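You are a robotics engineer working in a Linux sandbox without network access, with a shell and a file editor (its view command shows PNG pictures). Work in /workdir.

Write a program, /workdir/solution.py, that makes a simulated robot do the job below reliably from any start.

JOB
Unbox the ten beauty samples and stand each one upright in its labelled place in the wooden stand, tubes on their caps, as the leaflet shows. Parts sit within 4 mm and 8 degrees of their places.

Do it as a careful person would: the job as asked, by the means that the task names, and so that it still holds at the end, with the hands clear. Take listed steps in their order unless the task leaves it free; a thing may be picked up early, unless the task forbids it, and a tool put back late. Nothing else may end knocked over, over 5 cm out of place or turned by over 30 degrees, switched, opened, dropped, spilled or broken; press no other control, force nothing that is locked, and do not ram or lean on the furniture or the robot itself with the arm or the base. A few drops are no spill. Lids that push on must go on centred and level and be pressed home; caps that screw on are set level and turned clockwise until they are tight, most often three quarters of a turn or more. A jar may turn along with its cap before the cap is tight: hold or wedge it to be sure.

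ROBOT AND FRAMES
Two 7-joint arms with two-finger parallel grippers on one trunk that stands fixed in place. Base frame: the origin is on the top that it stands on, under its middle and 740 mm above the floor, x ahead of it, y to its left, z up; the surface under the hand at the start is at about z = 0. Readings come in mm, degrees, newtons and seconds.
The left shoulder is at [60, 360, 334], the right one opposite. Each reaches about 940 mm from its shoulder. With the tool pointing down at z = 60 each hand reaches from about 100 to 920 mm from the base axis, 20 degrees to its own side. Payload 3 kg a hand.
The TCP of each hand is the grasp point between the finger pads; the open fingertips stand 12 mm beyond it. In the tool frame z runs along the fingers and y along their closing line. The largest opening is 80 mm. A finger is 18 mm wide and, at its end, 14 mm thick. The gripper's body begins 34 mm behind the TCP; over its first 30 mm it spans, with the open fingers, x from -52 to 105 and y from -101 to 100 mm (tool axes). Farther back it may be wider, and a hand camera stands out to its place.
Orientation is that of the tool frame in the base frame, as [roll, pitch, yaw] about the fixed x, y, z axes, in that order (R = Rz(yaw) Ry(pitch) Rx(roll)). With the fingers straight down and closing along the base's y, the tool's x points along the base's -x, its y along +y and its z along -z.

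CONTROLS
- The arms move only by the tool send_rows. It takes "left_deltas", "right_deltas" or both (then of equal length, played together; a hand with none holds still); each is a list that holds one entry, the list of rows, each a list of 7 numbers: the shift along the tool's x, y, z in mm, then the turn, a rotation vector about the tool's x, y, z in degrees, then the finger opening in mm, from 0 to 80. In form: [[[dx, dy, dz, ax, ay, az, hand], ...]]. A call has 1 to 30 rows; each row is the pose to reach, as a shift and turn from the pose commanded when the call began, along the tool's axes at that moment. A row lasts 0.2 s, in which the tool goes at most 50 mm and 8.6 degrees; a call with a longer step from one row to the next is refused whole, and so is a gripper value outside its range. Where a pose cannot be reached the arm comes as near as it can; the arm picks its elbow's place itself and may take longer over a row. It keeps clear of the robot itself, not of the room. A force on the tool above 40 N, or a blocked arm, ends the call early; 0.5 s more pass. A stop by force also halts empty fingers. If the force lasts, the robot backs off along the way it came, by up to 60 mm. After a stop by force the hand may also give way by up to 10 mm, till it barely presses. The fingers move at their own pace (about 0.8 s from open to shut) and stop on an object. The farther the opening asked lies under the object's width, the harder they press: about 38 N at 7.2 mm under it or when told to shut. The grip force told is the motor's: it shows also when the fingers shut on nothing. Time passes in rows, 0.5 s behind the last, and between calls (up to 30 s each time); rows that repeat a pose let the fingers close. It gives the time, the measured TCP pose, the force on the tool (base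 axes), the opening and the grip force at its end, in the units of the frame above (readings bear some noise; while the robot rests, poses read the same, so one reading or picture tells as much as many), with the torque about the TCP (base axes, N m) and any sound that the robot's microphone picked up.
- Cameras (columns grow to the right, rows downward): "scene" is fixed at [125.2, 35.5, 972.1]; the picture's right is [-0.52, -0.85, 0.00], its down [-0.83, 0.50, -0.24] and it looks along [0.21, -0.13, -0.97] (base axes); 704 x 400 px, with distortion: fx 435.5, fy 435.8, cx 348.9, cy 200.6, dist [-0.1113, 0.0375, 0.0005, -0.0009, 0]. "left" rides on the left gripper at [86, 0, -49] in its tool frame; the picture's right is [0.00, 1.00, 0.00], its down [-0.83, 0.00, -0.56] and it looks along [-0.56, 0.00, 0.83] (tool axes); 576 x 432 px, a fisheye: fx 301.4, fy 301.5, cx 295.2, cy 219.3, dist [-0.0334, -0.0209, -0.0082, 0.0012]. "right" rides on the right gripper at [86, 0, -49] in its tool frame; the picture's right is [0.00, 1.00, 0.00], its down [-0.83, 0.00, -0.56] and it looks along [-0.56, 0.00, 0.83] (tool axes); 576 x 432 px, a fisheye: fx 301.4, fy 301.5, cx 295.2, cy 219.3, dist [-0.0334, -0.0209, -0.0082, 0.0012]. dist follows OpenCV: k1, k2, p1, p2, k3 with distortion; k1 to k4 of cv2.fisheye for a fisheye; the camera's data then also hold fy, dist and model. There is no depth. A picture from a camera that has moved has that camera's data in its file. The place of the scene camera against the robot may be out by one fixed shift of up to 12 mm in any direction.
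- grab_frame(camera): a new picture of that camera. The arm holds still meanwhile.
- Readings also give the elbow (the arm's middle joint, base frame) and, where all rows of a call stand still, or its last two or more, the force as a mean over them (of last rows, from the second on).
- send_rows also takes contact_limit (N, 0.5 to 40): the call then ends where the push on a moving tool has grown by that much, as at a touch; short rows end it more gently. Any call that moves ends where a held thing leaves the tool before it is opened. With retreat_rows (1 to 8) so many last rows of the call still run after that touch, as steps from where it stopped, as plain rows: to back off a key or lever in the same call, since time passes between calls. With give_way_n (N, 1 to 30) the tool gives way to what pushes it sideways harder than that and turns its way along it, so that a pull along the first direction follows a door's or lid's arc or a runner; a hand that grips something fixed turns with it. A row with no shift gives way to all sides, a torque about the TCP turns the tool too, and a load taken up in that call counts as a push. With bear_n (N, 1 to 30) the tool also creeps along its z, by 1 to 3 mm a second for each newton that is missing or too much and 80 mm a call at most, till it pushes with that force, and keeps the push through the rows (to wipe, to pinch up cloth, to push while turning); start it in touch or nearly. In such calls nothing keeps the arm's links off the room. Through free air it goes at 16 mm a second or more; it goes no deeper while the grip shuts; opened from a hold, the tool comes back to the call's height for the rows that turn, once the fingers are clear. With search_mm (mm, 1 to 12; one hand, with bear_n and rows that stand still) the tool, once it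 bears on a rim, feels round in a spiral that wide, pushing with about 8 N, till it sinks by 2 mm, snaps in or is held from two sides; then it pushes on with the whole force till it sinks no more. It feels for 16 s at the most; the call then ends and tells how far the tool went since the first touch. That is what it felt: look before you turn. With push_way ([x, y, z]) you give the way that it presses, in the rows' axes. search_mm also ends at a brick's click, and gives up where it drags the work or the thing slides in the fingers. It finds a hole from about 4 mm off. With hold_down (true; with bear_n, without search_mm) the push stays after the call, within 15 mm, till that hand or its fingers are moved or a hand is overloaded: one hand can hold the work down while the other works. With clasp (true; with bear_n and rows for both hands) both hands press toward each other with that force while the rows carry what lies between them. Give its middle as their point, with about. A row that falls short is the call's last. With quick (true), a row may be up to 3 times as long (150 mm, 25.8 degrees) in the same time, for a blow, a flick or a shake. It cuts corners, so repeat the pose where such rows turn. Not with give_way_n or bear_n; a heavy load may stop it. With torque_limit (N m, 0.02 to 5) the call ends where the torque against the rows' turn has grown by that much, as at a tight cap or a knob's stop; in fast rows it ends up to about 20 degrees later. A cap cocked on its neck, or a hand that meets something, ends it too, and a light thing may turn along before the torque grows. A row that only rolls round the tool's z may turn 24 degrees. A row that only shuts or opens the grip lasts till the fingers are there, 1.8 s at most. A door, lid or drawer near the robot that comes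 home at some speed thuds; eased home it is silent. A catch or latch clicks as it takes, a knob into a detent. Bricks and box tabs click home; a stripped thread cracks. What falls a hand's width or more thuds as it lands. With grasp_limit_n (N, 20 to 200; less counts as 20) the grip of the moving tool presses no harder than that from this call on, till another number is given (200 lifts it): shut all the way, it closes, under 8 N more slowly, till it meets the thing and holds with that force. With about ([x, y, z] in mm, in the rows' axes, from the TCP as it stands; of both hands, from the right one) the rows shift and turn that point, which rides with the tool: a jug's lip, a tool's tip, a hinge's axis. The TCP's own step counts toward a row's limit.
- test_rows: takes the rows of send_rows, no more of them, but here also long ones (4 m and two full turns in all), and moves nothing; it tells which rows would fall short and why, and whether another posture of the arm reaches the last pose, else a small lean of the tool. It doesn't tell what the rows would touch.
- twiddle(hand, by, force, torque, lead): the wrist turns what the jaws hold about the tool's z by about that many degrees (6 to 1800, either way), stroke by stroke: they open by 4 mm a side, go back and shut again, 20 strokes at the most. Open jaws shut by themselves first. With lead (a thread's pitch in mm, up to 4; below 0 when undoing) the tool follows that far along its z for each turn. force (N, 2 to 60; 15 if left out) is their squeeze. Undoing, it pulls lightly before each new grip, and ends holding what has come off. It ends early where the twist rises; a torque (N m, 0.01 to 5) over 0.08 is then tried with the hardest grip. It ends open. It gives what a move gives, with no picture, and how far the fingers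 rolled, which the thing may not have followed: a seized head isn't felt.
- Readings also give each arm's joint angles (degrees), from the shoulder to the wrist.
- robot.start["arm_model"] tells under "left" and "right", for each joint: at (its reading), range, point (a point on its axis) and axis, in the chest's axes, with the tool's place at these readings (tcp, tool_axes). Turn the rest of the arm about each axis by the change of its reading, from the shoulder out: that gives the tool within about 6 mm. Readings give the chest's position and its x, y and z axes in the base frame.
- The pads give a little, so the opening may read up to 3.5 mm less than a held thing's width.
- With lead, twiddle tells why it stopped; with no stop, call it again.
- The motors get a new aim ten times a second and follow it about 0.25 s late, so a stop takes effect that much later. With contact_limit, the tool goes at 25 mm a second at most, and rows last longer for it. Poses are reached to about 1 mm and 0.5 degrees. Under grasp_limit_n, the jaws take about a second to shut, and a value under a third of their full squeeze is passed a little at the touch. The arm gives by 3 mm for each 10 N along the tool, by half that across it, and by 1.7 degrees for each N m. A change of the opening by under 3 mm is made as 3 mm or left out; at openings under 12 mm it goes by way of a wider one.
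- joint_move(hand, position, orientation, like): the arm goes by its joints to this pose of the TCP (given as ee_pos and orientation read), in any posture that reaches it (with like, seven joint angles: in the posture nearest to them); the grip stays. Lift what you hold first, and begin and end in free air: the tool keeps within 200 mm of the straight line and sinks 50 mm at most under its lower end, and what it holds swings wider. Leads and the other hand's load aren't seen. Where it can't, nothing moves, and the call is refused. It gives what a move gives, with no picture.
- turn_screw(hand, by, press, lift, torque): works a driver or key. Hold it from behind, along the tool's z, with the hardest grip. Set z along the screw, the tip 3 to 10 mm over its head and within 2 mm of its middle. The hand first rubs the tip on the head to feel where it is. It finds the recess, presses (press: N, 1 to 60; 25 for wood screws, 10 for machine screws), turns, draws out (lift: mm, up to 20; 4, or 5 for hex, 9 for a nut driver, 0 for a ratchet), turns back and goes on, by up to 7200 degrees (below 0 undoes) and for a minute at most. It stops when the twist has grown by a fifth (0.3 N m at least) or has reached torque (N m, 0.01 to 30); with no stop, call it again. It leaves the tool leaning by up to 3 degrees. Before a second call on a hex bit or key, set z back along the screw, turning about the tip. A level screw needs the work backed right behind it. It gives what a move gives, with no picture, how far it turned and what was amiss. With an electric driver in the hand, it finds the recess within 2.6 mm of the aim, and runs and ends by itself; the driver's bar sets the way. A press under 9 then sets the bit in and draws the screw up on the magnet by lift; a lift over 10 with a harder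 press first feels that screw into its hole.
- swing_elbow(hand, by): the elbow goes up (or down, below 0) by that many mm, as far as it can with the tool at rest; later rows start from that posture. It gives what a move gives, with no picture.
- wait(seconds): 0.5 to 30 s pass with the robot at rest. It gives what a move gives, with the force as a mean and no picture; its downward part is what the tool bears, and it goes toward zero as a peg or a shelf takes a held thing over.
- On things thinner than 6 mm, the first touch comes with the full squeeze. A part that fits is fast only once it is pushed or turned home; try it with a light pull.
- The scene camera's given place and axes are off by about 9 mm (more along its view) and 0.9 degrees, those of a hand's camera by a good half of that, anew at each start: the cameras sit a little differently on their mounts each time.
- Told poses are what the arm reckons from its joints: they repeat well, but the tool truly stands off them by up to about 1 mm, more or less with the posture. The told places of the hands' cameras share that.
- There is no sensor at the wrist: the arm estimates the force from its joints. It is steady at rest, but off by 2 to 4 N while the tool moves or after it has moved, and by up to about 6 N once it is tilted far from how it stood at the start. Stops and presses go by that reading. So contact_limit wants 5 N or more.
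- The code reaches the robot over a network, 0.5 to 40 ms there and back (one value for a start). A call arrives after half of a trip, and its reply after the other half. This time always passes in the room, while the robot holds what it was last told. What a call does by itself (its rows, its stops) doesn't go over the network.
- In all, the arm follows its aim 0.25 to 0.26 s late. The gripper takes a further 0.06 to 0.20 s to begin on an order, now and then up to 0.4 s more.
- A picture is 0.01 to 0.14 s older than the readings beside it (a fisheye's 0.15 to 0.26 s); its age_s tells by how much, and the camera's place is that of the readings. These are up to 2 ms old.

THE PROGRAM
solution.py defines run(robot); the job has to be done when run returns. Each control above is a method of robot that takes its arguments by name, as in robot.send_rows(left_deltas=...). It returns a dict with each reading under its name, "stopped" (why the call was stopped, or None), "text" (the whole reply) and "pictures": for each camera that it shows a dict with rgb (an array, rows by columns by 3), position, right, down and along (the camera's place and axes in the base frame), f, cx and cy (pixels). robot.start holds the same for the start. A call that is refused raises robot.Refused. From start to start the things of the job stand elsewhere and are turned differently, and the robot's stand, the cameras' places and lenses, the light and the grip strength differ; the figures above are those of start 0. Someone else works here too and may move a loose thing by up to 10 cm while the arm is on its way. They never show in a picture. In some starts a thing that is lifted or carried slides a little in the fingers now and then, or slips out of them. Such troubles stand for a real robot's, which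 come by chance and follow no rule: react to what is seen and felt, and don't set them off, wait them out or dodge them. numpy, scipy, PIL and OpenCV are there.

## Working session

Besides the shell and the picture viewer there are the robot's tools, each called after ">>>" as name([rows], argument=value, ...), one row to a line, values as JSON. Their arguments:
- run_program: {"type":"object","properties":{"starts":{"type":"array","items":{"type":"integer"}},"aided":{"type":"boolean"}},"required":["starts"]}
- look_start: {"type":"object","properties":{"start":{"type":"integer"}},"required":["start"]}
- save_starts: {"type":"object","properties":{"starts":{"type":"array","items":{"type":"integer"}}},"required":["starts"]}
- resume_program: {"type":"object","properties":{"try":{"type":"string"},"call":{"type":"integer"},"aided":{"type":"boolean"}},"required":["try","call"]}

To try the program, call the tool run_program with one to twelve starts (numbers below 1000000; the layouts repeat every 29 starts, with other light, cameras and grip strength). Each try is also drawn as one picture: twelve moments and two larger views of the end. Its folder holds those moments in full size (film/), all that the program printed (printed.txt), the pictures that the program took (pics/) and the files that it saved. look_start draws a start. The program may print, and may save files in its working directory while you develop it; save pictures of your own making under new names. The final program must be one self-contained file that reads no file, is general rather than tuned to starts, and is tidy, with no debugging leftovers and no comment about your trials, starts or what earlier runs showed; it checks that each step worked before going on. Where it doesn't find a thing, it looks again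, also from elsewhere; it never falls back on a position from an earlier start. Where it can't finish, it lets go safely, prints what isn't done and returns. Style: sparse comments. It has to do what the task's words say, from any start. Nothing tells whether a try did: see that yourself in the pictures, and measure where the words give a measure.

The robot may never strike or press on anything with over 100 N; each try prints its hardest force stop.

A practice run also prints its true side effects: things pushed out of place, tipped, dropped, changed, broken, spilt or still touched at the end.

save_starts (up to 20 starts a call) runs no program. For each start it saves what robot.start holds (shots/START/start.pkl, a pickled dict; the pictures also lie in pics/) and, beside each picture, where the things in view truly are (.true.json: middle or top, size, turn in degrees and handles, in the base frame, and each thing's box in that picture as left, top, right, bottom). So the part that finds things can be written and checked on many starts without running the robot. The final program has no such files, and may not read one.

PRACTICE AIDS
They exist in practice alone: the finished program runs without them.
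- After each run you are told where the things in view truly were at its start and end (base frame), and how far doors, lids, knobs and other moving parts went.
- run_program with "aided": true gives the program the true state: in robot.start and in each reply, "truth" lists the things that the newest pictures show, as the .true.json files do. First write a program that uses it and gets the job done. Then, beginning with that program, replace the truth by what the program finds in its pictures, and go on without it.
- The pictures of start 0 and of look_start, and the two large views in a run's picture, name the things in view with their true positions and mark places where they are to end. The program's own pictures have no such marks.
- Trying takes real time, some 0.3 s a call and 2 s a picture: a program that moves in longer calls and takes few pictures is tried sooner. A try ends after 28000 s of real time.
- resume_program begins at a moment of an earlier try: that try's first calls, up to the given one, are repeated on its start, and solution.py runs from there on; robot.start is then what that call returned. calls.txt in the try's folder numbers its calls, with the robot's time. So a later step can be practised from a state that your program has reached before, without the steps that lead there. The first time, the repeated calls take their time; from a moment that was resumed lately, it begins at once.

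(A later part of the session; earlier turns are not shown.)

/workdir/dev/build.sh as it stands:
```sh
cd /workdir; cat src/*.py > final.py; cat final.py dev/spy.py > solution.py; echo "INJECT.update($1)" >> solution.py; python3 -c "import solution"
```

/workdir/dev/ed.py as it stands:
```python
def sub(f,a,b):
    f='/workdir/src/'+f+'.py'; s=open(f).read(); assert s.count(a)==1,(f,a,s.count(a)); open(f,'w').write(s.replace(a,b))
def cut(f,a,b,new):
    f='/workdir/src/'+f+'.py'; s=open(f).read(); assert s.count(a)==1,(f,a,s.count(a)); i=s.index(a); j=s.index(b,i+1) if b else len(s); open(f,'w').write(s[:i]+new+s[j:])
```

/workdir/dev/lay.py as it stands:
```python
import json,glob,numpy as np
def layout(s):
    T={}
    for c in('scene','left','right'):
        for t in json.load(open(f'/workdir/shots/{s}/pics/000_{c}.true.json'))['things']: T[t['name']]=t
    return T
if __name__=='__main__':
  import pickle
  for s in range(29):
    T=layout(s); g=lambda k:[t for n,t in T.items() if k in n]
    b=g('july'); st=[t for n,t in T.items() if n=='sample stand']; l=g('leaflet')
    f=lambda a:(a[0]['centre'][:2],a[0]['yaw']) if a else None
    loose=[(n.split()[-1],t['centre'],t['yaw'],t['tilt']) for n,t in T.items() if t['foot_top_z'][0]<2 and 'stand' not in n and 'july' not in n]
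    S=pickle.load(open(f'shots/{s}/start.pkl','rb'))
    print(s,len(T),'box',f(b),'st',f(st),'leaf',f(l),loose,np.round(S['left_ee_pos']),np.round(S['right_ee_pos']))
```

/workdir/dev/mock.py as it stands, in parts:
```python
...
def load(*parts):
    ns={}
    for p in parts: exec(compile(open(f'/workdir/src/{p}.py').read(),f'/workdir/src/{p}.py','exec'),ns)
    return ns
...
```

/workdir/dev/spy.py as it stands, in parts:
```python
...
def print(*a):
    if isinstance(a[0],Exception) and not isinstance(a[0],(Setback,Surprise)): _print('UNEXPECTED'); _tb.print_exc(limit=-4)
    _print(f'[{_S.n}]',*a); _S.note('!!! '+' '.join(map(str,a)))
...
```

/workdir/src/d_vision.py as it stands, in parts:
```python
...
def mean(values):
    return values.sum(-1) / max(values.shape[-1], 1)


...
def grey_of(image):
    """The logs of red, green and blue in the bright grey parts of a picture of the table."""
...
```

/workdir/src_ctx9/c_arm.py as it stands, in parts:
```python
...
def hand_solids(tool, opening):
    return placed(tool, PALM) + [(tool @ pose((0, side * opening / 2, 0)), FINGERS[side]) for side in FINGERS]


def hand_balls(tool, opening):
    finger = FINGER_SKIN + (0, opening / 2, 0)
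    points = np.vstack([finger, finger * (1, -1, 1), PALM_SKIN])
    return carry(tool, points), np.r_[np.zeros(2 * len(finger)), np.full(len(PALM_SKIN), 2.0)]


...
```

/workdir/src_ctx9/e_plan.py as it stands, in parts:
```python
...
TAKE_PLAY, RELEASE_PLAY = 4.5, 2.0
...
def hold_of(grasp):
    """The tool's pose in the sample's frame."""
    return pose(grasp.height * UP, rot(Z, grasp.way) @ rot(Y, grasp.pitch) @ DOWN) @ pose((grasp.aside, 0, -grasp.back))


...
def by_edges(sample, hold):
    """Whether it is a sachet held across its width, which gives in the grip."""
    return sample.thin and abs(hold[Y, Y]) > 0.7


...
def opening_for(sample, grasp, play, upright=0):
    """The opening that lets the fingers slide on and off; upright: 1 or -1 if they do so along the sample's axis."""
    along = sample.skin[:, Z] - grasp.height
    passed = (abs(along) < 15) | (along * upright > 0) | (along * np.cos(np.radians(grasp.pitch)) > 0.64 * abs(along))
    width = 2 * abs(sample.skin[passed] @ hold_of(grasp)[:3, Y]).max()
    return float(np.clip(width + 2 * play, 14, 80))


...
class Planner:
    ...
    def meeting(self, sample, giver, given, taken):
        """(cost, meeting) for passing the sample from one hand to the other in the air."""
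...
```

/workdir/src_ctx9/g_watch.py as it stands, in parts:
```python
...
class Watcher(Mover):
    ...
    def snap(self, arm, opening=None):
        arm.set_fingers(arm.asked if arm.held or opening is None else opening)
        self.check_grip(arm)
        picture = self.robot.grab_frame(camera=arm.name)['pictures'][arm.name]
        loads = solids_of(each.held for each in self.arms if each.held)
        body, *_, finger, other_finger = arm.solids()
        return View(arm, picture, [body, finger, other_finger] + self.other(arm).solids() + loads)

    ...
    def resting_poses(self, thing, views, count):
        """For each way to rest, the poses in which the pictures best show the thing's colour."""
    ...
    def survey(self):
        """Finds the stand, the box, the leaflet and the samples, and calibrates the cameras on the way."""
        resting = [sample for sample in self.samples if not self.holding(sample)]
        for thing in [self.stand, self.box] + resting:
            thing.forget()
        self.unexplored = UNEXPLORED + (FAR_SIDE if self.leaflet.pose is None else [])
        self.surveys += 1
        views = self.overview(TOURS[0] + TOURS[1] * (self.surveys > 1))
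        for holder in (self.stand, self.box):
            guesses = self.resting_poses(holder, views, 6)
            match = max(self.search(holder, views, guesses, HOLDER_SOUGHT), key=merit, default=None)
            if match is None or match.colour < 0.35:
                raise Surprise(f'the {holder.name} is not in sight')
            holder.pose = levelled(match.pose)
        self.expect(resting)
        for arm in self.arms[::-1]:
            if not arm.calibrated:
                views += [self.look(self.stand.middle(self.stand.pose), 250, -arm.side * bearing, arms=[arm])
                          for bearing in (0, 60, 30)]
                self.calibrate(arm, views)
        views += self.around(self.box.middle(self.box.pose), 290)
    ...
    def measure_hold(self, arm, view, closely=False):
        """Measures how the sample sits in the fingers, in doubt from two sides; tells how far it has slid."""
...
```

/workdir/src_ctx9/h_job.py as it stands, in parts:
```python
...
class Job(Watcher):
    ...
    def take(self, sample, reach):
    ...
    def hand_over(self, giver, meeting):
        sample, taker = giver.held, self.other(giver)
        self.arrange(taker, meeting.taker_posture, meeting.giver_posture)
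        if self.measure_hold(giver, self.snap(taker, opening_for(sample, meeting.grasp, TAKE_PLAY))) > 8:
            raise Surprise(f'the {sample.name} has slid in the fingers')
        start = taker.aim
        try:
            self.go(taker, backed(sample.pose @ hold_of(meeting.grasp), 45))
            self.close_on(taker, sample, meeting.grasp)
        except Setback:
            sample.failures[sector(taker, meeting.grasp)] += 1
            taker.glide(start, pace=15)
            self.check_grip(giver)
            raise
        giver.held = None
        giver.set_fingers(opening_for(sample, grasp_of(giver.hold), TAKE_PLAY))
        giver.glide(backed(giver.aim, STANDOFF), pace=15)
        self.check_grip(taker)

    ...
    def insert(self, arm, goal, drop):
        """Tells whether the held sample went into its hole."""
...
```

View /workdir/v/a.png

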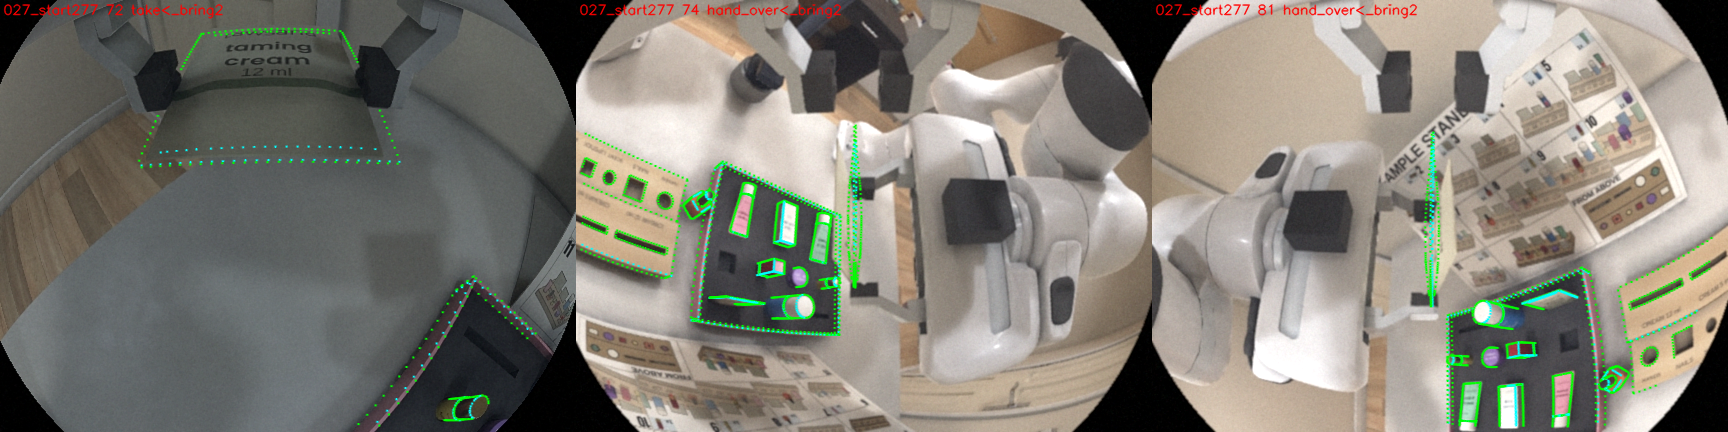

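```bash
cd /workdir && cat src/e_plan.py
```

```text
# ---------------------------------------------------------------- planning

# way: the turn of the hand about the sample's axis; pitch: its lean about the fingers' closing line.
Grasp = namedtuple('Grasp', 'way pitch height back aside', defaults=(0, 0))
Reach = namedtuple('Reach', 'arm grasp top other_posture')
Put = namedtuple('Put', 'reach at drop')
Drag = namedtuple('Drag', 'reach tool shift')
Meeting = namedtuple('Meeting', 'giver_posture taker_posture grasp')
SAFE_HEIGHT = TOPMOST + 30
TAKE_PLAY, RELEASE_PLAY = 4.5, 2.0
STANDOFF, LEAD_IN = 70, 40
REGRASP_COST = 22
BETWEEN_ARMS = (380, 0, 0)
MEETINGS = grid((340, 420, 500), (-70, 0, 70), range(0, 81, 20), range(-50, 51, 25), (-35, 0, 35))
PRESSES = grid((0.5, 0.25, 0.75), (0, -5, 5), range(0, 360, 15), (0, -8, 8, -16, 16, -30, 30))
WANTED_GAPS = (22, 22, 42, TOPMOST + 10)


def hold_of(grasp):
    """The tool's pose in the sample's frame."""
    return pose(grasp.height * UP, rot(Z, grasp.way) @ rot(Y, grasp.pitch) @ DOWN) @ pose((grasp.aside, 0, -grasp.back))


def grasp_of(hold):
    way = np.degrees(np.arctan2(-hold[X, Y], hold[Y, Y]))
    lean = rot(Z, -way) @ hold[:3, :3] @ DOWN
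    aside, _, ahead = (hold[:3, 3] * (1, 1, 0)) @ hold[:3, :3]
    return Grasp(way, np.degrees(np.arctan2(lean[X, Z], lean[Z, Z])), hold[Z, 3], -ahead, aside)


def turned(grasp, turn):
    return grasp._replace(way=(grasp.way + turn) % 360)


def sector(arm, grasp):
    return arm, round(grasp.way / 45) % 8, abs(grasp.pitch) > 50


def backed(tool, distance):
    return tool @ pose(-distance * UP)


def withdrawn(tool, distance):
    """The pose moved upward within the plane between the fingers."""
    return pose(distance * unit(UP - tool[:3, Y] * tool[Z, Y])) @ tool


def width_at_pads(sample, hold):
    points = carry(inverse(hold), sample.skin)
    between = (abs(points[:, X]) < 10) & (points[:, Z] > -9) & (points[:, Z] < FINGERTIP + 1)
    return np.ptp(points[between, Y]) if between.any() else 0.0


def by_edges(sample, hold):
    """Whether it is a sachet held across its width, which gives in the grip."""
    return sample.thin and abs(hold[Y, Y]) > 0.7


def fits_fingers(sample, hold, opening):
    width = width_at_pads(sample, hold)
    return opening > 0.4 and width > 0 and -4.5 < width - opening - PAD_GIVE < 4.5 + 10 * by_edges(sample, hold)


@cache
def opening_for(sample, grasp, play, upright=0):
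    """The opening that lets the fingers slide on and off; upright: 1 or -1 if they do so along the sample's axis."""
    along = sample.skin[:, Z] - grasp.height
    passed = (abs(along) < 15) | (along * upright > 0) | (along * np.cos(np.radians(grasp.pitch)) > 0.64 * abs(along))
    width = 2 * abs(sample.skin[passed] @ hold_of(grasp)[:3, Y]).max()
    return float(np.clip(width + 2 * play, 14, 80))


@cache
def palm_clears(sample, grasp):
    palm = carry(hold_of(grasp), grid((-21, 0, 21), (-20, 0, 20), [-34]))
    return min(clearance(palm, 0, placed(pose(), sample.hulls)),
               clearance(sample.corners, 0, placed(hold_of(grasp), PALM[:3]))) > 3


def crowding(gap):
    return np.inf if gap < 1 else max(0.0, 8 - gap) ** 2 / 3 + 10 / gap ** 2


def by_cost(options, *stages):
    """Yields (cost, option), cheapest first; the stages' costs are worked out only as needed."""
    heap = [(cost, 0, index, option) for index, (cost, option) in enumerate(options)]
    heapq.heapify(heap)
    while heap:
        cost, stage, index, option = heapq.heappop(heap)
        if stage == len(stages):
            yield cost, option
        elif (extra := stages[stage](*option)) < np.inf:
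            heapq.heappush(heap, (cost + extra, stage + 1, index, option))


class Planner:
    """Knows what stands where, and finds grasps and ways that touch nothing."""

    def __init__(self, robot):
        self.robot = robot
        self.arms = [Arm(robot, name) for name in ('right', 'left')]
        self.samples = make_samples()
        self.stand = Thing('stand', STAND, marks=[rim(sample.hole) for sample in self.samples])
        self.box, self.leaflet, self.wall = Thing('box', BOX, 180), Thing('leaflet', LEAFLET), Thing('wall', WALL)
        self.unexplored, self.free_spots = [], []
        self.room = ROOM + placed(pose(robot.start['pictures']['scene']['position']), [block(*[(-50, 50)] * 3)])
        self.room += [(pose(arm.shoulder * (1, 1, 0) - (10, 0, 0)), ARM_BASE) for arm in self.arms]
        self.random = np.random.default_rng(0)
        self.parked = {arm: self.parking(arm) for arm in self.arms}

    def other(self, arm):
        return self.arms[arm is self.arms[0]]

    def holding(self, sample):
        return next((arm for arm in self.arms if arm.held is sample), None)

    def supports(self):
        return self.room + self.unexplored + self.stand.solids() + self.box.solids()

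    def neighbours(self, but=None):
        skipped = [but] + [arm.held for arm in self.arms]
        return solids_of(thing for thing in [self.leaflet, self.wall] + self.samples if thing not in skipped)

    def obstacles(self, but=None):
        return self.supports() + self.neighbours(but)

    def parking(self, arm):
        """Postures in which the arm keeps out of the other's way."""
        postures = [np.array([-bearing, *rest], float)
                    for rest in ((-20, 0, 135, 0, 65, -45), (-46, 0, 120, 0, 68, -45)) for bearing in (55, 30, 0)]
        gaps = [min(clearance(*arm.balls(joints, 80), self.room),
                    clearance(arm.links(joints)[8:], LINK_RADII[8:], self.room)) for joints in postures]
        return [joints for joints, gap in zip(postures, gaps) if gap > max(gaps) - 10]

    def gap_between(self, arm, joints, other_joints, load=None, hands=True):
        other = self.other(arm)
        links, other_links = arm.links(joints), other.links(other_joints)
        gap = (gaps_to_links(links, other_links) - LINK_RADII).min()
        if gap > 300:
            return gap
        points, radii = arm.balls(joints, arm.asked, load)
        other_hand = hand_solids(other.tool_at(other_joints), other.asked)
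        gap = min(gap, gaps_to_links(points[::3], other_links).min(), clearance(links, LINK_RADII, other_hand, 80))
        if hands and other.held:
            other_hand += placed(other.tool_at(other_joints) @ inverse(other.hold), other.held.hulls)
        return min(gap, clearance(points[::2], radii[::2], other_hand, 80)) if hands else gap

    def gap_of_links(self, arm, joints, obstacles, load=None):
        links = arm.links(joints)
        return min(clearance(links[8:], LINK_RADII[8:], obstacles),
                   (gaps_to_links(links[-4:], links[:11]) - LINK_RADII[-4:]).min(),
                   gaps_to_links(arm.balls(joints, 80, load)[0][::3], links[:12]).min())

    def gaps_all_round(self, arm, joints, obstacles):
        """The room left round the hand, round the links, toward the other arm and above the table."""
        points, radii = arm.balls(joints, arm.asked, arm.load())
        return np.array([clearance(points[::2], radii[::2], obstacles),
                         self.gap_of_links(arm, joints, obstacles, arm.load()),
                         self.gap_between(arm, joints, self.other(arm).joints, arm.load()),
                         points[:, Z].min()])

    def route(self, arm, goal, direct=True):
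        """Postures that lead to the goal by straight, free lines in joint space."""
        start, obstacles = arm.joints, self.obstacles()
        at_start, at_goal = (self.gaps_all_round(arm, end, obstacles) for end in (start, goal))
        needed = np.min([WANTED_GAPS, at_start - 3, at_goal - 3], 0)
        if at_goal.min() < 2:
            raise Setback(f'no room for the {arm.name} arm')

        def free(first, second):
            count = int(abs(second - first)[:6].max() / 4 + abs(second - first)[6] / 12) + 3
            return all((self.gaps_all_round(arm, joints, obstacles) >= needed).all()
                       for joints in self.random.permutation(np.linspace(first, second, count)[1:]))

        if direct and free(start, goal):
            return [goal]
        trees = [[start]], [[goal]]
        for count in range(600):
            grown, facing = trees[count % 2], trees[1 - count % 2]
            via = start + self.random.uniform() * (goal - start) + self.random.normal(0, min(8 + count / 4, 45), 7)
            branch = min(grown, key=lambda path: size(path[-1] - via))
            via = branch[-1] + (via - branch[-1]) * min(1, self.random.uniform(30, 120) / size(via - branch[-1]))
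            if arm.margin(via).min() > 8 and abs(via[4]) < 130 and free(branch[-1], via):
                grown.append(branch + [via])
                link = min(facing, key=lambda path: size(path[-1] - via))
                if free(via, link[-1]):
                    path = (branch + [via] + link[::-1])[::-1 if count % 2 else 1]
                    for index in range(len(path) - 2, 0, -1):
                        if len(path) > 3 and free(path[index - 1], path[index + 1]):
                            del path[index]
                    return path[1:]
        raise Setback(f'no free way for the {arm.name} arm')

    def column(self, arm, tool, lowest, obstacles):
        """(cost, top posture, other arm's posture) for the way straight up from a pose, till all is cleared."""
        for extra, rise in ((0, max(SAFE_HEIGHT - lowest, STANDOFF + 10)), (4, STANDOFF + 25)):
            if found := arm.follow([raised(tool, share * rise) for share in (0, 0.33, 0.66, 1)]):
                break
        else:
            return np.inf, None, None
        strain, postures = found
        best = -np.inf, None
        for aside in self.parked[self.other(arm)]:
            gap = min(self.gap_between(arm, joints, aside) for joints in postures[::3])
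            if gap > best[0] + 8:
                best = gap, aside
            if gap >= 60:
                break
        gap = min(best[0], *(self.gap_of_links(arm, joints, obstacles) for joints in postures[::3]))
        return extra + strain + crowding(gap / 3.5) + max(0, 50 - best[0]) / 5, postures[-1], best[1]

    def reaches(self, sample, at, play):
        """Cost functions for holding the sample at a pose: room for the hand, and the arm's posture."""
        supports, neighbours = self.supports(), self.neighbours(sample)
        lowest = carry(at, sample.corners)[:, Z].min()

        @cache
        def room(grasp, drop=0):
            tool, gaps = raised(at @ hold_of(grasp), drop), []
            for each in [tool] + [withdrawn(tool, LEAD_IN)] * int(abs(tool[Z, Y]) > 0.1):
                balls = hand_balls(each, opening_for(sample, grasp, play, round(at[Z, Z])))
                gaps += [clearance(*balls, neighbours, 8), 3 * (clearance(*balls, supports, 4) - 0.7)]
            return crowding(min(gaps))

        @cache
        def posture(arm, grasp):
            tool = at @ hold_of(grasp)
            cost, top, aside = self.column(arm, tool, lowest, supports + neighbours)
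            blind = hidden(carry(raised(tool, 35), [CAMERA_PLACE])[0], raised(at, 30)[None, :3, 3], neighbours).any()
            return cost + 4 * blind + 10 * sample.failures[sector(arm, grasp)], top, aside

        return room, posture

    def turns(self, sample):
        """(cost, turn): a sample may stand turned where its shape allows, though label to the front is best."""
        return [(12.0 * (turn != 0), turn) for turn in range(0, 360, max(sample.symmetry, 30))]

    def placings(self, sample, options):
        """Of options (cost, arm, grasp), yields (cost, put) for those that can stand the sample in its place."""
        seat = self.stand.pose @ sample.seat
        room, posture = self.reaches(sample, seat, RELEASE_PLAY)
        options = [(cost + drop / 4, (arm, grasp, drop)) for cost, arm, grasp in options
                   for drop in ((0,) if sample.thin else (0, 4, 8, 11))]
        seen = set()
        for cost, (arm, grasp, drop) in by_cost(options, lambda arm, grasp, drop: room(grasp, drop),
                                                lambda arm, grasp, drop: posture(arm, grasp)[0]):
            if (arm, grasp) not in seen:
                seen.add((arm, grasp))
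                yield cost, Put(Reach(arm, grasp, *posture(arm, grasp)[1:]), seat, drop)

    def top_grasps(self, sample, arms):
        pitches = (0, -10, 10) if sample.thin else range(-72, 73, 12)
        return [(min(abs(pitch) / 8, 6) + (height - sample.heights[0]) / 4, arm, Grasp(way, pitch, height))
                for arm in arms for way in sample.ways for height in sample.heights for pitch in pitches
                if (abs(pitch) < 40 or way % 30 == 0) and palm_clears(sample, Grasp(way, pitch, height))]

    def takings(self, sample, options):
        """Of options (cost, arm, grasp), yields (cost, reach) for those that can take the sample where it is."""
        room, posture = self.reaches(sample, sample.pose, TAKE_PLAY)
        options = [(cost, (arm, grasp)) for cost, arm, grasp in options]
        seen = set()
        for cost, (arm, grasp) in by_cost(options, lambda _, grasp: room(grasp), lambda *option: posture(*option)[0]):
            if (arm, grasp[:3]) not in seen:
                seen.add((arm, grasp[:3]))
                yield cost, Reach(arm, grasp, *posture(arm, grasp)[1:])

    def plan_direct(self, sample):
        """The reach for a standing sample with which the same hand can put it in its place."""
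        best, choice = np.inf, None
        for count, (cost, put) in enumerate(self.placings(sample, self.top_grasps(sample, self.arms))):
            if cost + 1 > best or (count > 40 and choice):
                break
            options = [(extra, put.reach.arm, turned(put.reach.grasp, -turn)) for extra, turn in self.turns(sample)]
            extra, take = next(self.takings(sample, options), (np.inf, None))
            if cost + extra < best:
                best, choice = cost + extra, take
        return choice

    def lying_grasps(self, sample):
        """Grasps from above for a sample that is not upright; the best leave its top end to the other hand."""
        heights = [(abs(height - sample.foot_hold) / 4, height) for height in (11, 15, 26, 34)
                   if height < np.clip(0.4 * sample.length, 12, sample.hulls[0].corners[:, Z].max())]
        heights += [(REGRASP_COST + abs(height - sample.length / 2) / 5, height)
                    for height in np.arange(sample.length - 12, heights[-1][1] + 4, -8)]
        options = []
        for way, pitch in itertools.product(range(0, 360, 10 if sample.symmetry == 10 else 90), range(-180, 180, 10)):
            lean = 180 - tilt_of(sample.pose @ hold_of(Grasp(way, pitch, 0)))
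            cost = lean / 10 + min(abs(abs(pitch) - 90), 180 - abs(pitch)) / 8 + 6 * (pitch > 0)
            grasps = [(cost + extra + 40 / (FINGERTIP - back), Grasp(way, pitch, height, back))
                      for extra, height in heights for back in (0, 3, 5, 6, 7, 8, 9, 10, 11) if lean < 45]
            options += [(cost, arm, grasp) for cost, grasp in grasps if palm_clears(sample, grasp) for arm in self.arms]
        return options

    def meeting(self, sample, giver, given, taken):
        """(cost, meeting) for passing the sample from one hand to the other in the air."""
        taker, obstacles = self.other(giver), self.obstacles(sample)
        holds = {giver: hold_of(given), taker: hold_of(taken)}
        options = []
        for x, y, slope, bearing, roll in MEETINGS:
            turn = rot(Z, taker.side * 90 + bearing) @ rot(Y, 90 - slope) @ rot(Z, roll - given.way)
            at = pose((x, y, 300), turn)
            cost = sum(((180 - tilt_of(at @ hold)) / 70) ** 2 for hold in holds.values())
            options.append((cost + abs(x - 420) / 160 + abs(y) / 140 + abs(bearing) / 100 + abs(roll) / 100, (at, {})))

        def posture_of(arm):
            def stage(at, postures):
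                tool = at @ holds[arm]
                found = arm.follow([tool, backed(tool, STANDOFF)])
                postures[arm] = found and found[1]
                return found[0] if found else np.inf
            return stage

        def room(_, postures):
            gaps = [self.gap_between(giver, postures[giver][0], postures[taker][0], hands=False)]
            for arm in (giver, taker):
                for joints in postures[arm]:
                    gaps += [clearance(*arm.balls(joints, 80), obstacles), self.gap_of_links(arm, joints, obstacles)]
            return crowding(min(gaps) / 5)

        for cost, (_, postures) in by_cost(options, posture_of(giver), posture_of(taker), room):
            return cost, Meeting(postures[giver][0], postures[taker][1], taken)
        return np.inf, None

    def plan_handover(self, sample, givings):
        """(reach, meeting): the best of the givings (cost, reach) after which the other hand can finish."""
        options = []
        for arm in self.arms:
            takes = [(cost, take) for cost, take in givings if take.arm is not arm][:10]
            puts = itertools.islice(self.placings(sample, self.top_grasps(sample, [arm])), 40 * bool(takes))
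            for (put_cost, put), (take_cost, take), (extra, turn) in itertools.product(puts, takes, self.turns(sample)):
                options.append((put_cost + take_cost + extra, (take, turned(put.reach.grasp, -turn))))

        def hands(take, taken):
            giving = hand_solids(hold_of(take.grasp), opening_for(sample, take.grasp, TAKE_PLAY))
            taking = hand_balls(hold_of(taken), opening_for(sample, taken, TAKE_PLAY))
            return crowding(clearance(*taking, giving, 12) / 1.5)

        best, choice = np.inf, (None, None)
        for count, (cost, (take, taken)) in enumerate(by_cost(options, hands)):
            if cost + 5 > best or count > (3 if best < np.inf else 15):
                break
            extra, meeting = self.meeting(sample, take.arm, take.grasp, taken)
            if cost + extra < best:
                best, choice = cost + extra, (take, meeting)
        return choice

    def plan_take(self, sample):
        """A reach that leads on to the sample's place, or else any that frees the sample."""
        tilt = tilt_of(sample.pose)
        if tilt < 60 and (reach := self.plan_direct(sample)):
            return reach
        options = self.top_grasps(sample, self.arms) if tilt < 40 else self.lying_grasps(sample)
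        takings = list(itertools.islice(self.takings(sample, options), 24))
        reaches = [reach for _, reach in takings]
        direct = (reach for reach in reaches if self.plan_put(sample, reach.arm, reach.grasp))
        return self.plan_handover(sample, takings)[0] or next(itertools.chain(direct, reaches), None)

    def shifts(self, sample, obstacles):
        """(cost, shift) for the ways in which a lying sample can slide; best are those that leave room to grip it."""
        skin, middle = carry(sample.pose, sample.skin), sample.middle(sample.pose)
        beside = [(at, hull) for at, hull in obstacles if carry(at, hull.corners)[:, Z].max() > skin[:, Z].min() + 6]
        heading = np.degrees(np.arctan2(sample.pose[Y, Z], sample.pose[X, Z]))
        opening = min(np.ptp(skin @ rot(Z, heading)[:, Y]) + 12, 80)
        hands = [hand_balls(pose(middle + 8 * UP, rot(Z, heading + turn) @ DOWN), opening) for turn in (0, 180)]
        for bearing, distance in grid(range(0, 360, 15), (35, 60, 100, 150, 200)):
            shift = levelled(self.stand.pose)[:3, :3] @ rot(Z, bearing) @ (distance, 0, 0)
            gaps = [clearance(skin + share * shift, 0, beside, 25) for share in np.linspace(0, 1, 9)]
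            if min(gaps) > min(gaps[0], 2) - 3:
                room = max(clearance(points + shift, radii, obstacles, 8) for points, radii in hands)
                far = distance / 15 + size(middle + shift - BETWEEN_ARMS) / 60
                yield min(crowding(room), 20) + (25 - gaps[-1]) / 2 + far, shift

    def plan_drag(self, sample):
        """A way to press on a sample that the fingers cannot get round, and to draw it into the open."""
        skin, obstacles = carry(sample.pose, sample.skin), self.obstacles(sample)
        across = unit(np.cross(sample.pose[:3, Z], UP))

        def room(tool):
            return crowding(clearance(*hand_balls(tool, 0), obstacles, 10) - 1.5) / 3

        presses = []
        for along, aside, turn, lean in PRESSES:
            spot = carry(sample.pose, [along * sample.length * UP])[0]
            spot[Z] = skin[size((skin - spot)[:, :2]) < 14, Z].max()
            tool = backed(pose(spot + aside * across, rot(Z, turn) @ rot(Y, lean) @ DOWN), FINGERTIP)
            presses.append((room(tool) + abs(lean) / 6 + abs(aside) + 12 * abs(along - 0.5), tool))
        options = [(cost + extra, (tool, shift, [])) for cost, shift in self.shifts(sample, obstacles)
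                   for extra, tool in presses if extra < np.inf]

        def room_after(share):
            return lambda tool, shift, _: room(pose(share * shift) @ tool) / 2

        def posture(tool, shift, found):
            grasp = grasp_of(inverse(sample.pose) @ tool)
            for arm in self.arms:
                cost, *postures = self.column(arm, tool, skin[:, Z].min(), obstacles)
                cost += self.column(arm, pose(shift) @ tool, skin[:, Z].min(), obstacles)[0]
                cost += 10 * sample.failures[sector(arm, grasp)]
                found.append((cost, Drag(Reach(arm, grasp, *postures), tool, shift)))
            found.sort(key=lambda pair: pair[0])
            return found[0][0] / 2

        for _, (*_, found) in by_cost(options, *map(room_after, (1, 0.5, 0.25, 0.75)), posture):
            return found[0][1]
        raise Setback(f'no way to get at the {sample.name}')

    def plan_put(self, sample, arm, grasp):
        options = [(cost, arm, turned(grasp, turn)) for cost, turn in self.turns(sample)]
        for _, put in self.placings(sample, options):
            return put._replace(at=put.at @ spun(Z, put.reach.grasp.way - grasp.way))

    def plan_meeting(self, arm):
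        return self.plan_handover(arm.held, [(0, Reach(arm, grasp_of(arm.hold), None, None))])[1]

    def plan_rest(self, arm):
        """A way to set the held sample down, on the foam if there is room, or else on the table."""
        sample, grasp, neighbours = arm.held, grasp_of(arm.hold), self.neighbours()
        around = neighbours + self.stand.solids() + self.box.solids() + self.room[1:]
        areas = (carry(self.box.pose, FOAM_SPOTS), neighbours), (self.free_spots, around)
        spots = [(clearance(spot[None] + 20 * UP, 0, solids, 120), spot) for area, solids in areas for spot in area]
        spots = [(size(spot - BETWEEN_ARMS) / 100 - gap / 30, spot) for gap, spot in spots if gap > 65]
        rests = [(tilt_of(rest) / 30 + drop / 2, raised(rest @ spun(Z, turn), drop))
                 for rest in sample.rests[int(sample.thin):] for _, turn in self.turns(sample) for drop in (0, 7, 14)]
        hanging = pose(turn=DOWN) @ inverse(arm.hold)
        rests.append((25, raised(hanging, max(FINGERTIP + 3, -carry(hanging, sample.corners)[:, Z].min()))))
        options, restless = [], 3 * sample.failures['rest']
        for cost, rest in rests:
            lean, rest = 180 - tilt_of(rest @ arm.hold), pose(sample.middle(rest) * (-1, -1, 0)) @ rest
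            cost += lean / 10
            options += [(cost + extra + self.random.uniform(0, restless), (pose(spot, rot(Z, angle)) @ rest, []))
                        for extra, spot in spots for angle in range(0, 360, 45) if lean < 95]

        def reach(at, found):
            if self.reaches(sample, at, TAKE_PLAY)[0](grasp) == np.inf:
                return np.inf
            cost, *postures = self.column(arm, at @ arm.hold, 0, self.obstacles())
            found.append(Reach(arm, grasp, *postures))
            return cost / 10 + max(0, cost - 20)

        for _, (at, found) in by_cost(options, reach):
            return Put(found[0], at, 0)
        raise Setback(f'no place to set the {sample.name} down')

    def lookouts(self, points, distance, bearings, dip, arms, other_stays=False):
        """Yields the best few (arm, its posture, the other's) for seeing the points from one of the (cost, bearing)."""
        obstacles, target = self.obstacles(), np.mean(points, 0)
        options = []
        for arm, (cost, bearing), steeper, farther in itertools.product(arms, bearings, (0, -15, 15), (0, 60, 120)):
            turn = rot(Z, bearing) @ rot(Y, dip + steeper - CAMERA_DIP) @ DOWN
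            sight = rot(Z, bearing) @ rot(Y, dip + steeper) @ (distance + farther, 0, 0)
            cost += abs(steeper) / 10 + farther / 15 + 5 * bool(arm.held)
            options.append((cost, (arm, pose(target - sight - turn @ CAMERA_PLACE, turn), [])))

        def blocked(arm, tool, _):
            blockers = self.neighbours() + self.other(arm).solids() * other_stays
            return 10 * hidden(carry(tool, [CAMERA_PLACE])[0], points, blockers).mean()

        def posture(arm, tool, found):
            best = arm.follow([tool])
            if not best:
                return np.inf
            joints, other = best[1][0], self.other(arm)
            gap = min(clearance(*arm.balls(joints, 80, arm.load()), obstacles),
                      self.gap_of_links(arm, joints, obstacles))
            asides = [other.joints] + self.parked[other] * (not other_stays)
            asides = [aside for aside in asides if self.gap_between(arm, joints, aside) > 50]
            found += [joints] + asides[:1]
            return best[0] if gap > 30 and asides else np.inf

        for _, (arm, _, postures) in itertools.islice(by_cost(options, blocked, posture), 5):
            yield arm, *postures

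    def side_lookouts(self, holder):
        """Lookouts of the other hand across the plane in which the held sample can slide and swing."""
        sample = holder.held
        closing = np.degrees(np.arctan2(holder.tool[Y, Y], holder.tool[X, Y]))
        bearings = [(abs(abs(swerve) - 30) / 10, closing + side + swerve)
                    for side in (0, 180) for swerve in range(-60, 61, 15)]
        return self.lookouts(carry(sample.pose, sample.skin[::20]), 260, bearings, 35, [self.other(holder)], True)
```

```bash
cd /workdir && cat > dev/e31.py <<'E'
from ed import *
sub('e_plan','''def fits_fingers(sample, hold, opening):''','''def meeting_play(sample, given):
    """A sachet that is held by its edges bows, so the other hand has to open wider."""
    return TAKE_PLAY + 9 * by_edges(sample, given)


def fits_fingers(sample, hold, opening):''')
sub('e_plan','''            giving = hand_solids(hold_of(take.grasp), opening_for(sample, take.grasp, TAKE_PLAY))
            taking = hand_balls(hold_of(taken), opening_for(sample, taken, TAKE_PLAY))
''','''            given = hold_of(take.grasp)
            giving = hand_solids(given, opening_for(sample, take.grasp, TAKE_PLAY))
            taking = hand_balls(hold_of(taken), opening_for(sample, taken, meeting_play(sample, given)))
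''')
sub('h_job','''        if self.measure_hold(giver, self.snap(taker, opening_for(sample, meeting.grasp, TAKE_PLAY))) > 8:
''','''        opening = opening_for(sample, meeting.grasp, meeting_play(sample, giver.hold))
        if self.measure_hold(giver, self.snap(taker, opening)) > 8:
''')
sub('g_watch','''            guesses = self.resting_poses(holder, views, 6)
''','''            guesses = self.resting_poses(holder, views, min(6 * self.surveys, 24))
''')
sub('g_watch','''            if match is None or match.colour < 0.35:
''','''            if match is None or match.colour < 0.3 or match.edges < 0.38:
''')
E
cd dev && ./py e31.py && cd .. && cat > dev/t53.py <<'E'
import sys,glob,numpy as np,cv2,os
sys.path.insert(0,'/workdir/dev')
from mock import *
ns=load('a_geometry','b_things','c_arm','d_vision'); globals().update(ns)
np.set_printoptions(precision=2,suppress=True,linewidth=200)
rows={}
for d in sorted(glob.glob('runs/*_start*'))+sorted(glob.glob('shots/*')):
    st=int(d.split('start')[1]) if 'start' in d else int(d.split('/')[1])
    for cam in('left','right'):
        f=f'{d}/pics/000_{cam}.png'
        if (st,cam) in rows or not os.path.exists(f): continue
        raw=cv2.imread(f)[...,::-1].astype(np.float32); im=cv2.GaussianBlur(raw,(0,0),.7)
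        g=grey_of(im); c=(im[20:300:3,60:-60:3].max(-1)>250).mean()
        m=im.mean(-1); grain=np.median(abs(raw-cv2.GaussianBlur(raw,(0,0),1.5))[60:300,100:-100])
        a=abs(cv2.Sobel(cv2.GaussianBlur(m,(0,0),.5),-1,1,0))[310:400,110:470]; b=abs(cv2.Sobel(cv2.GaussianBlur(m,(0,0),2),-1,1,0))[310:400,110:470]
        rows[st,cam]=dict(clip=c,light=np.exp(g.mean()),red=g[0]-g[1],blue=g[2]-g[1],grain=grain/np.exp(g.mean())*100,sharp=np.percentile(a,99.5)/np.percentile(b,99.5))
print(len(rows)//2,'starts')
for k in('clip','light','red','blue','grain','sharp'):
    o=sorted(rows,key=lambda x:rows[x][k]); f=lambda l:' '.join(f'{s}{c[0]}:{rows[s,c][k]:.2f}' for s,c in l)
    print(k,'LOW',f(o[:5]) if k!='clip' else '','| med',round(rows[o[len(o)//2]][k],2),'| HIGH',f(o[::-1][:7]))
E
dev/py dev/t53.py
```

```text
141 starts
clip LOW  | med 0.0 | HIGH 171l:0.47 279r:0.20 252l:0.06 206r:0.01 261l:0.01 173l:0.01 18l:0.00
light LOW 117l:92.12 277l:100.29 134l:114.89 132r:123.23 223l:125.97 | med 161.78 | HIGH 171l:239.82 279r:235.35 1019r:211.79 1006r:208.44 38l:207.78 33r:207.72 278r:206.56
red LOW 277l:-0.05 0r:-0.02 1002l:-0.02 1000r:-0.01 116r:-0.01 | med 0.05 | HIGH 14r:0.22 31l:0.15 1011l:0.14 217l:0.13 267r:0.12 227l:0.12 1011r:0.12
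blue LOW 1008r:-0.18 265r:-0.16 252r:-0.16 1011r:-0.15 275r:-0.15 | med -0.08 | HIGH 0r:0.02 1012l:0.02 277l:0.01 26l:-0.00 1012r:-0.00 278l:-0.00 116r:-0.01
grain LOW 1001l:0.28 171l:0.30 34l:0.33 102l:0.33 10l:0.34 | med 0.97 | HIGH 3r:2.38 234r:2.16 260r:2.12 218r:2.07 236r:2.05 56r:1.97 30r:1.96
sharp LOW 231r:1.33 275r:1.34 243r:1.34 142r:1.37 11r:1.38 | med 1.74 | HIGH 150r:2.25 269r:2.20 267r:2.20 272l:2.16 117r:2.16 234r:2.15 1016r:2.12
```

>>> save_starts(starts=[1020,1021,1022,1023,1024,1025,1026,1027,1028,1029,1030,1031,1032,1033,1034,1035,1036,1037,1038,1039])

```text
shots/1020: start.pkl, pics/000_scene.true.json, pics/000_right.true.json, pics/000_left.true.json
shots/1021: start.pkl, pics/000_scene.true.json, pics/000_right.true.json, pics/000_left.true.json
shots/1022: start.pkl, pics/000_scene.true.json, pics/000_right.true.json, pics/000_left.true.json
shots/1023: start.pkl, pics/000_scene.true.json, pics/000_right.true.json, pics/000_left.true.json
shots/1024: start.pkl, pics/000_scene.true.json, pics/000_right.true.json, pics/000_left.true.json
shots/1025: start.pkl, pics/000_scene.true.json, pics/000_right.true.json, pics/000_left.true.json
shots/1026: start.pkl, pics/000_scene.true.json, pics/000_right.true.json, pics/000_left.true.json
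shots/1027: start.pkl, pics/000_scene.true.json, pics/000_right.true.json, pics/000_left.true.json
shots/1028: start.pkl, pics/000_scene.true.json, pics/000_right.true.json, pics/000_left.true.json
shots/1029: start.pkl, pics/000_scene.true.json, pics/000_right.true.json, pics/000_left.true.json
shots/1030: start.pkl, pics/000_scene.true.json, pics/000_right.true.json, pics/000_left.true.json
shots/1031: start.pkl, pics/000_scene.true.json, pics/000_right.true.json, pics/000_left.true.json
shots/1032: start.pkl, pics/000_scene.true.json, pics/000_right.true.json, pics/000_left.true.json
shots/1033: start.pkl, pics/000_scene.true.json, pics/000_right.true.json, pics/000_left.true.json
shots/1034: start.pkl, pics/000_scene.true.json, pics/000_right.true.json, pics/000_left.true.json
shots/1035: start.pkl, pics/000_scene.true.json, pics/000_right.true.json, pics/000_left.true.json
shots/1036: start.pkl, pics/000_scene.true.json, pics/000_right.true.json, pics/000_left.true.json
shots/1037: start.pkl, pics/000_scene.true.json, pics/000_right.true.json, pics/000_left.true.json
shots/1038: start.pkl, pics/000_scene.true.json, pics/000_right.true.json, pics/000_left.true.json
shots/1039: start.pkl, pics/000_scene.true.json, pics/000_right.true.json, pics/000_left.true.json
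```

>>> save_starts(starts=[1040,1041,1042,1043,1044,1045,1046,1047,1048,1049,1050,1051,1052,1053,1054,1055,1056,1057,1058,1059])

```text
shots/1040: start.pkl, pics/000_scene.true.json, pics/000_right.true.json, pics/000_left.true.json
shots/1041: start.pkl, pics/000_scene.true.json, pics/000_right.true.json, pics/000_left.true.json
shots/1042: start.pkl, pics/000_scene.true.json, pics/000_right.true.json, pics/000_left.true.json
shots/1043: start.pkl, pics/000_scene.true.json, pics/000_right.true.json, pics/000_left.true.json
shots/1044: start.pkl, pics/000_scene.true.json, pics/000_right.true.json, pics/000_left.true.json
shots/1045: start.pkl, pics/000_scene.true.json, pics/000_right.true.json, pics/000_left.true.json
shots/1046: start.pkl, pics/000_scene.true.json, pics/000_right.true.json, pics/000_left.true.json
shots/1047: start.pkl, pics/000_scene.true.json, pics/000_right.true.json, pics/000_left.true.json
shots/1048: start.pkl, pics/000_scene.true.json, pics/000_right.true.json, pics/000_left.true.json
shots/1049: start.pkl, pics/000_scene.true.json, pics/000_right.true.json, pics/000_left.true.json
shots/1050: start.pkl, pics/000_scene.true.json, pics/000_right.true.json, pics/000_left.true.json
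shots/1051: start.pkl, pics/000_scene.true.json, pics/000_right.true.json, pics/000_left.true.json
shots/1052: start.pkl, pics/000_scene.true.json, pics/000_right.true.json, pics/000_left.true.json
shots/1053: start.pkl, pics/000_scene.true.json, pics/000_right.true.json, pics/000_left.true.json
shots/1054: start.pkl, pics/000_scene.true.json, pics/000_right.true.json, pics/000_left.true.json
shots/1055: start.pkl, pics/000_scene.true.json, pics/000_right.true.json, pics/000_left.true.json
shots/1056: start.pkl, pics/000_scene.true.json, pics/000_right.true.json, pics/000_left.true.json
shots/1057: start.pkl, pics/000_scene.true.json, pics/000_right.true.json, pics/000_left.true.json
shots/1058: start.pkl, pics/000_scene.true.json, pics/000_right.true.json, pics/000_left.true.json
shots/1059: start.pkl, pics/000_scene.true.json, pics/000_right.true.json, pics/000_left.true.json
```

>>> save_starts(starts=[1060,1061,1062,1063,1064,1065,1066,1067,1068,1069,1070,1071,1072,1073,1074,1075,1076,1077,1078,1079])

```text
shots/1060: start.pkl, pics/000_scene.true.json, pics/000_right.true.json, pics/000_left.true.json
shots/1061: start.pkl, pics/000_scene.true.json, pics/000_right.true.json, pics/000_left.true.json
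shots/1062: start.pkl, pics/000_scene.true.json, pics/000_right.true.json, pics/000_left.true.json
shots/1063: start.pkl, pics/000_scene.true.json, pics/000_right.true.json, pics/000_left.true.json
shots/1064: start.pkl, pics/000_scene.true.json, pics/000_right.true.json, pics/000_left.true.json
shots/1065: start.pkl, pics/000_scene.true.json, pics/000_right.true.json, pics/000_left.true.json
shots/1066: start.pkl, pics/000_scene.true.json, pics/000_right.true.json, pics/000_left.true.json
shots/1067: start.pkl, pics/000_scene.true.json, pics/000_right.true.json, pics/000_left.true.json
shots/1068: start.pkl, pics/000_scene.true.json, pics/000_right.true.json, pics/000_left.true.json
shots/1069: start.pkl, pics/000_scene.true.json, pics/000_right.true.json, pics/000_left.true.json
shots/1070: start.pkl, pics/000_scene.true.json, pics/000_right.true.json, pics/000_left.true.json
shots/1071: start.pkl, pics/000_scene.true.json, pics/000_right.true.json, pics/000_left.true.json
shots/1072: start.pkl, pics/000_scene.true.json, pics/000_right.true.json, pics/000_left.true.json
shots/1073: start.pkl, pics/000_scene.true.json, pics/000_right.true.json, pics/000_left.true.json
shots/1074: start.pkl, pics/000_scene.true.json, pics/000_right.true.json, pics/000_left.true.json
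shots/1075: start.pkl, pics/000_scene.true.json, pics/000_right.true.json, pics/000_left.true.json
shots/1076: start.pkl, pics/000_scene.true.json, pics/000_right.true.json, pics/000_left.true.json
shots/1077: start.pkl, pics/000_scene.true.json, pics/000_right.true.json, pics/000_left.true.json
shots/1078: start.pkl, pics/000_scene.true.json, pics/000_right.true.json, pics/000_left.true.json
shots/1079: start.pkl, pics/000_scene.true.json, pics/000_right.true.json, pics/000_left.true.json
```

>>> save_starts(starts=[1080,1081,1082,1083,1084,1085,1086,1087,1088,1089,1090,1091,1092,1093,1094,1095,1096,1097,1098,1099])

```text
shots/1080: start.pkl, pics/000_scene.true.json, pics/000_right.true.json, pics/000_left.true.json
shots/1081: start.pkl, pics/000_scene.true.json, pics/000_right.true.json, pics/000_left.true.json
shots/1082: start.pkl, pics/000_scene.true.json, pics/000_right.true.json, pics/000_left.true.json
shots/1083: start.pkl, pics/000_scene.true.json, pics/000_right.true.json, pics/000_left.true.json
shots/1084: start.pkl, pics/000_scene.true.json, pics/000_right.true.json, pics/000_left.true.json
shots/1085: start.pkl, pics/000_scene.true.json, pics/000_right.true.json, pics/000_left.true.json
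shots/1086: start.pkl, pics/000_scene.true.json, pics/000_right.true.json, pics/000_left.true.json
shots/1087: start.pkl, pics/000_scene.true.json, pics/000_right.true.json, pics/000_left.true.json
shots/1088: start.pkl, pics/000_scene.true.json, pics/000_right.true.json, pics/000_left.true.json
shots/1089: start.pkl, pics/000_scene.true.json, pics/000_right.true.json, pics/000_left.true.json
shots/1090: start.pkl, pics/000_scene.true.json, pics/000_right.true.json, pics/000_left.true.json
shots/1091: start.pkl, pics/000_scene.true.json, pics/000_right.true.json, pics/000_left.true.json
shots/1092: start.pkl, pics/000_scene.true.json, pics/000_right.true.json, pics/000_left.true.json
shots/1093: start.pkl, pics/000_scene.true.json, pics/000_right.true.json, pics/000_left.true.json
shots/1094: start.pkl, pics/000_scene.true.json, pics/000_right.true.json, pics/000_left.true.json
shots/1095: start.pkl, pics/000_scene.true.json, pics/000_right.true.json, pics/000_left.true.json
shots/1096: start.pkl, pics/000_scene.true.json, pics/000_right.true.json, pics/000_left.true.json
shots/1097: start.pkl, pics/000_scene.true.json, pics/000_right.true.json, pics/000_left.true.json
shots/1098: start.pkl, pics/000_scene.true.json, pics/000_right.true.json, pics/000_left.true.json
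shots/1099: start.pkl, pics/000_scene.true.json, pics/000_right.true.json, pics/000_left.true.json
```

```bash
cd /workdir && dev/py dev/t53.py; sh dev/build.sh; cat > dev/t54.py <<'E'
import sys,cv2,numpy as np,glob
ims=[]
for a in sys.argv[1:]:
    st,c=a[:-1],{'l':'left','r':'right'}[a[-1]]
    f=(glob.glob(f'shots/{st}/pics/000_{c}.png')+glob.glob(f'runs/*_start{st}/pics/000_{c}.png'))[0]
    im=cv2.resize(cv2.imread(f),None,fx=.6,fy=.6,interpolation=cv2.INTER_AREA); cv2.putText(im,a,(3,16),0,.6,(0,0,255),2); ims.append(im)
while len(ims)%4: ims.append(ims[0]*0)
cv2.imwrite('v/a.png',np.vstack([np.hstack(ims[i:i+4]) for i in range(0,len(ims),4)]))
E
```

```text
221 starts
clip LOW  | med 0.0 | HIGH 171l:0.47 279r:0.20 1086r:0.15 252l:0.06 1067l:0.03 1028r:0.02 206r:0.01
light LOW 117l:92.12 277l:100.29 134l:114.89 1048l:117.05 1078l:118.46 | med 161.13 | HIGH 171l:239.82 279r:235.35 1086r:226.44 1079r:216.65 1028r:216.13 1019r:211.79 1006r:208.44
red LOW 277l:-0.05 1096l:-0.04 0r:-0.02 1096r:-0.02 1002l:-0.02 | med 0.05 | HIGH 14r:0.22 31l:0.15 1011l:0.14 217l:0.13 1081l:0.13 267r:0.12 1059r:0.12
blue LOW 1008r:-0.18 265r:-0.16 252r:-0.16 1058l:-0.15 1011r:-0.15 | med -0.08 | HIGH 0r:0.02 1012l:0.02 277l:0.01 1096r:0.00 26l:-0.00 1012r:-0.00 278l:-0.00
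grain LOW 1001l:0.28 171l:0.30 1023l:0.31 34l:0.33 102l:0.33 | med 0.95 | HIGH 3r:2.38 234r:2.16 1039r:2.15 260r:2.12 1088r:2.07 218r:2.07 236r:2.05
sharp LOW 231r:1.33 275r:1.34 243r:1.34 142r:1.37 11r:1.38 | med 1.74 | HIGH 150r:2.25 269r:2.20 267r:2.20 272l:2.16 1048r:2.16 117r:2.16 234r:2.15
```

```bash
cd /workdir && dev/py dev/t54.py 171l 279r 1086r 117l 14r 31l 1011l 1096l 1008r 3r 231r 1039r
```

```text
(no output)
```

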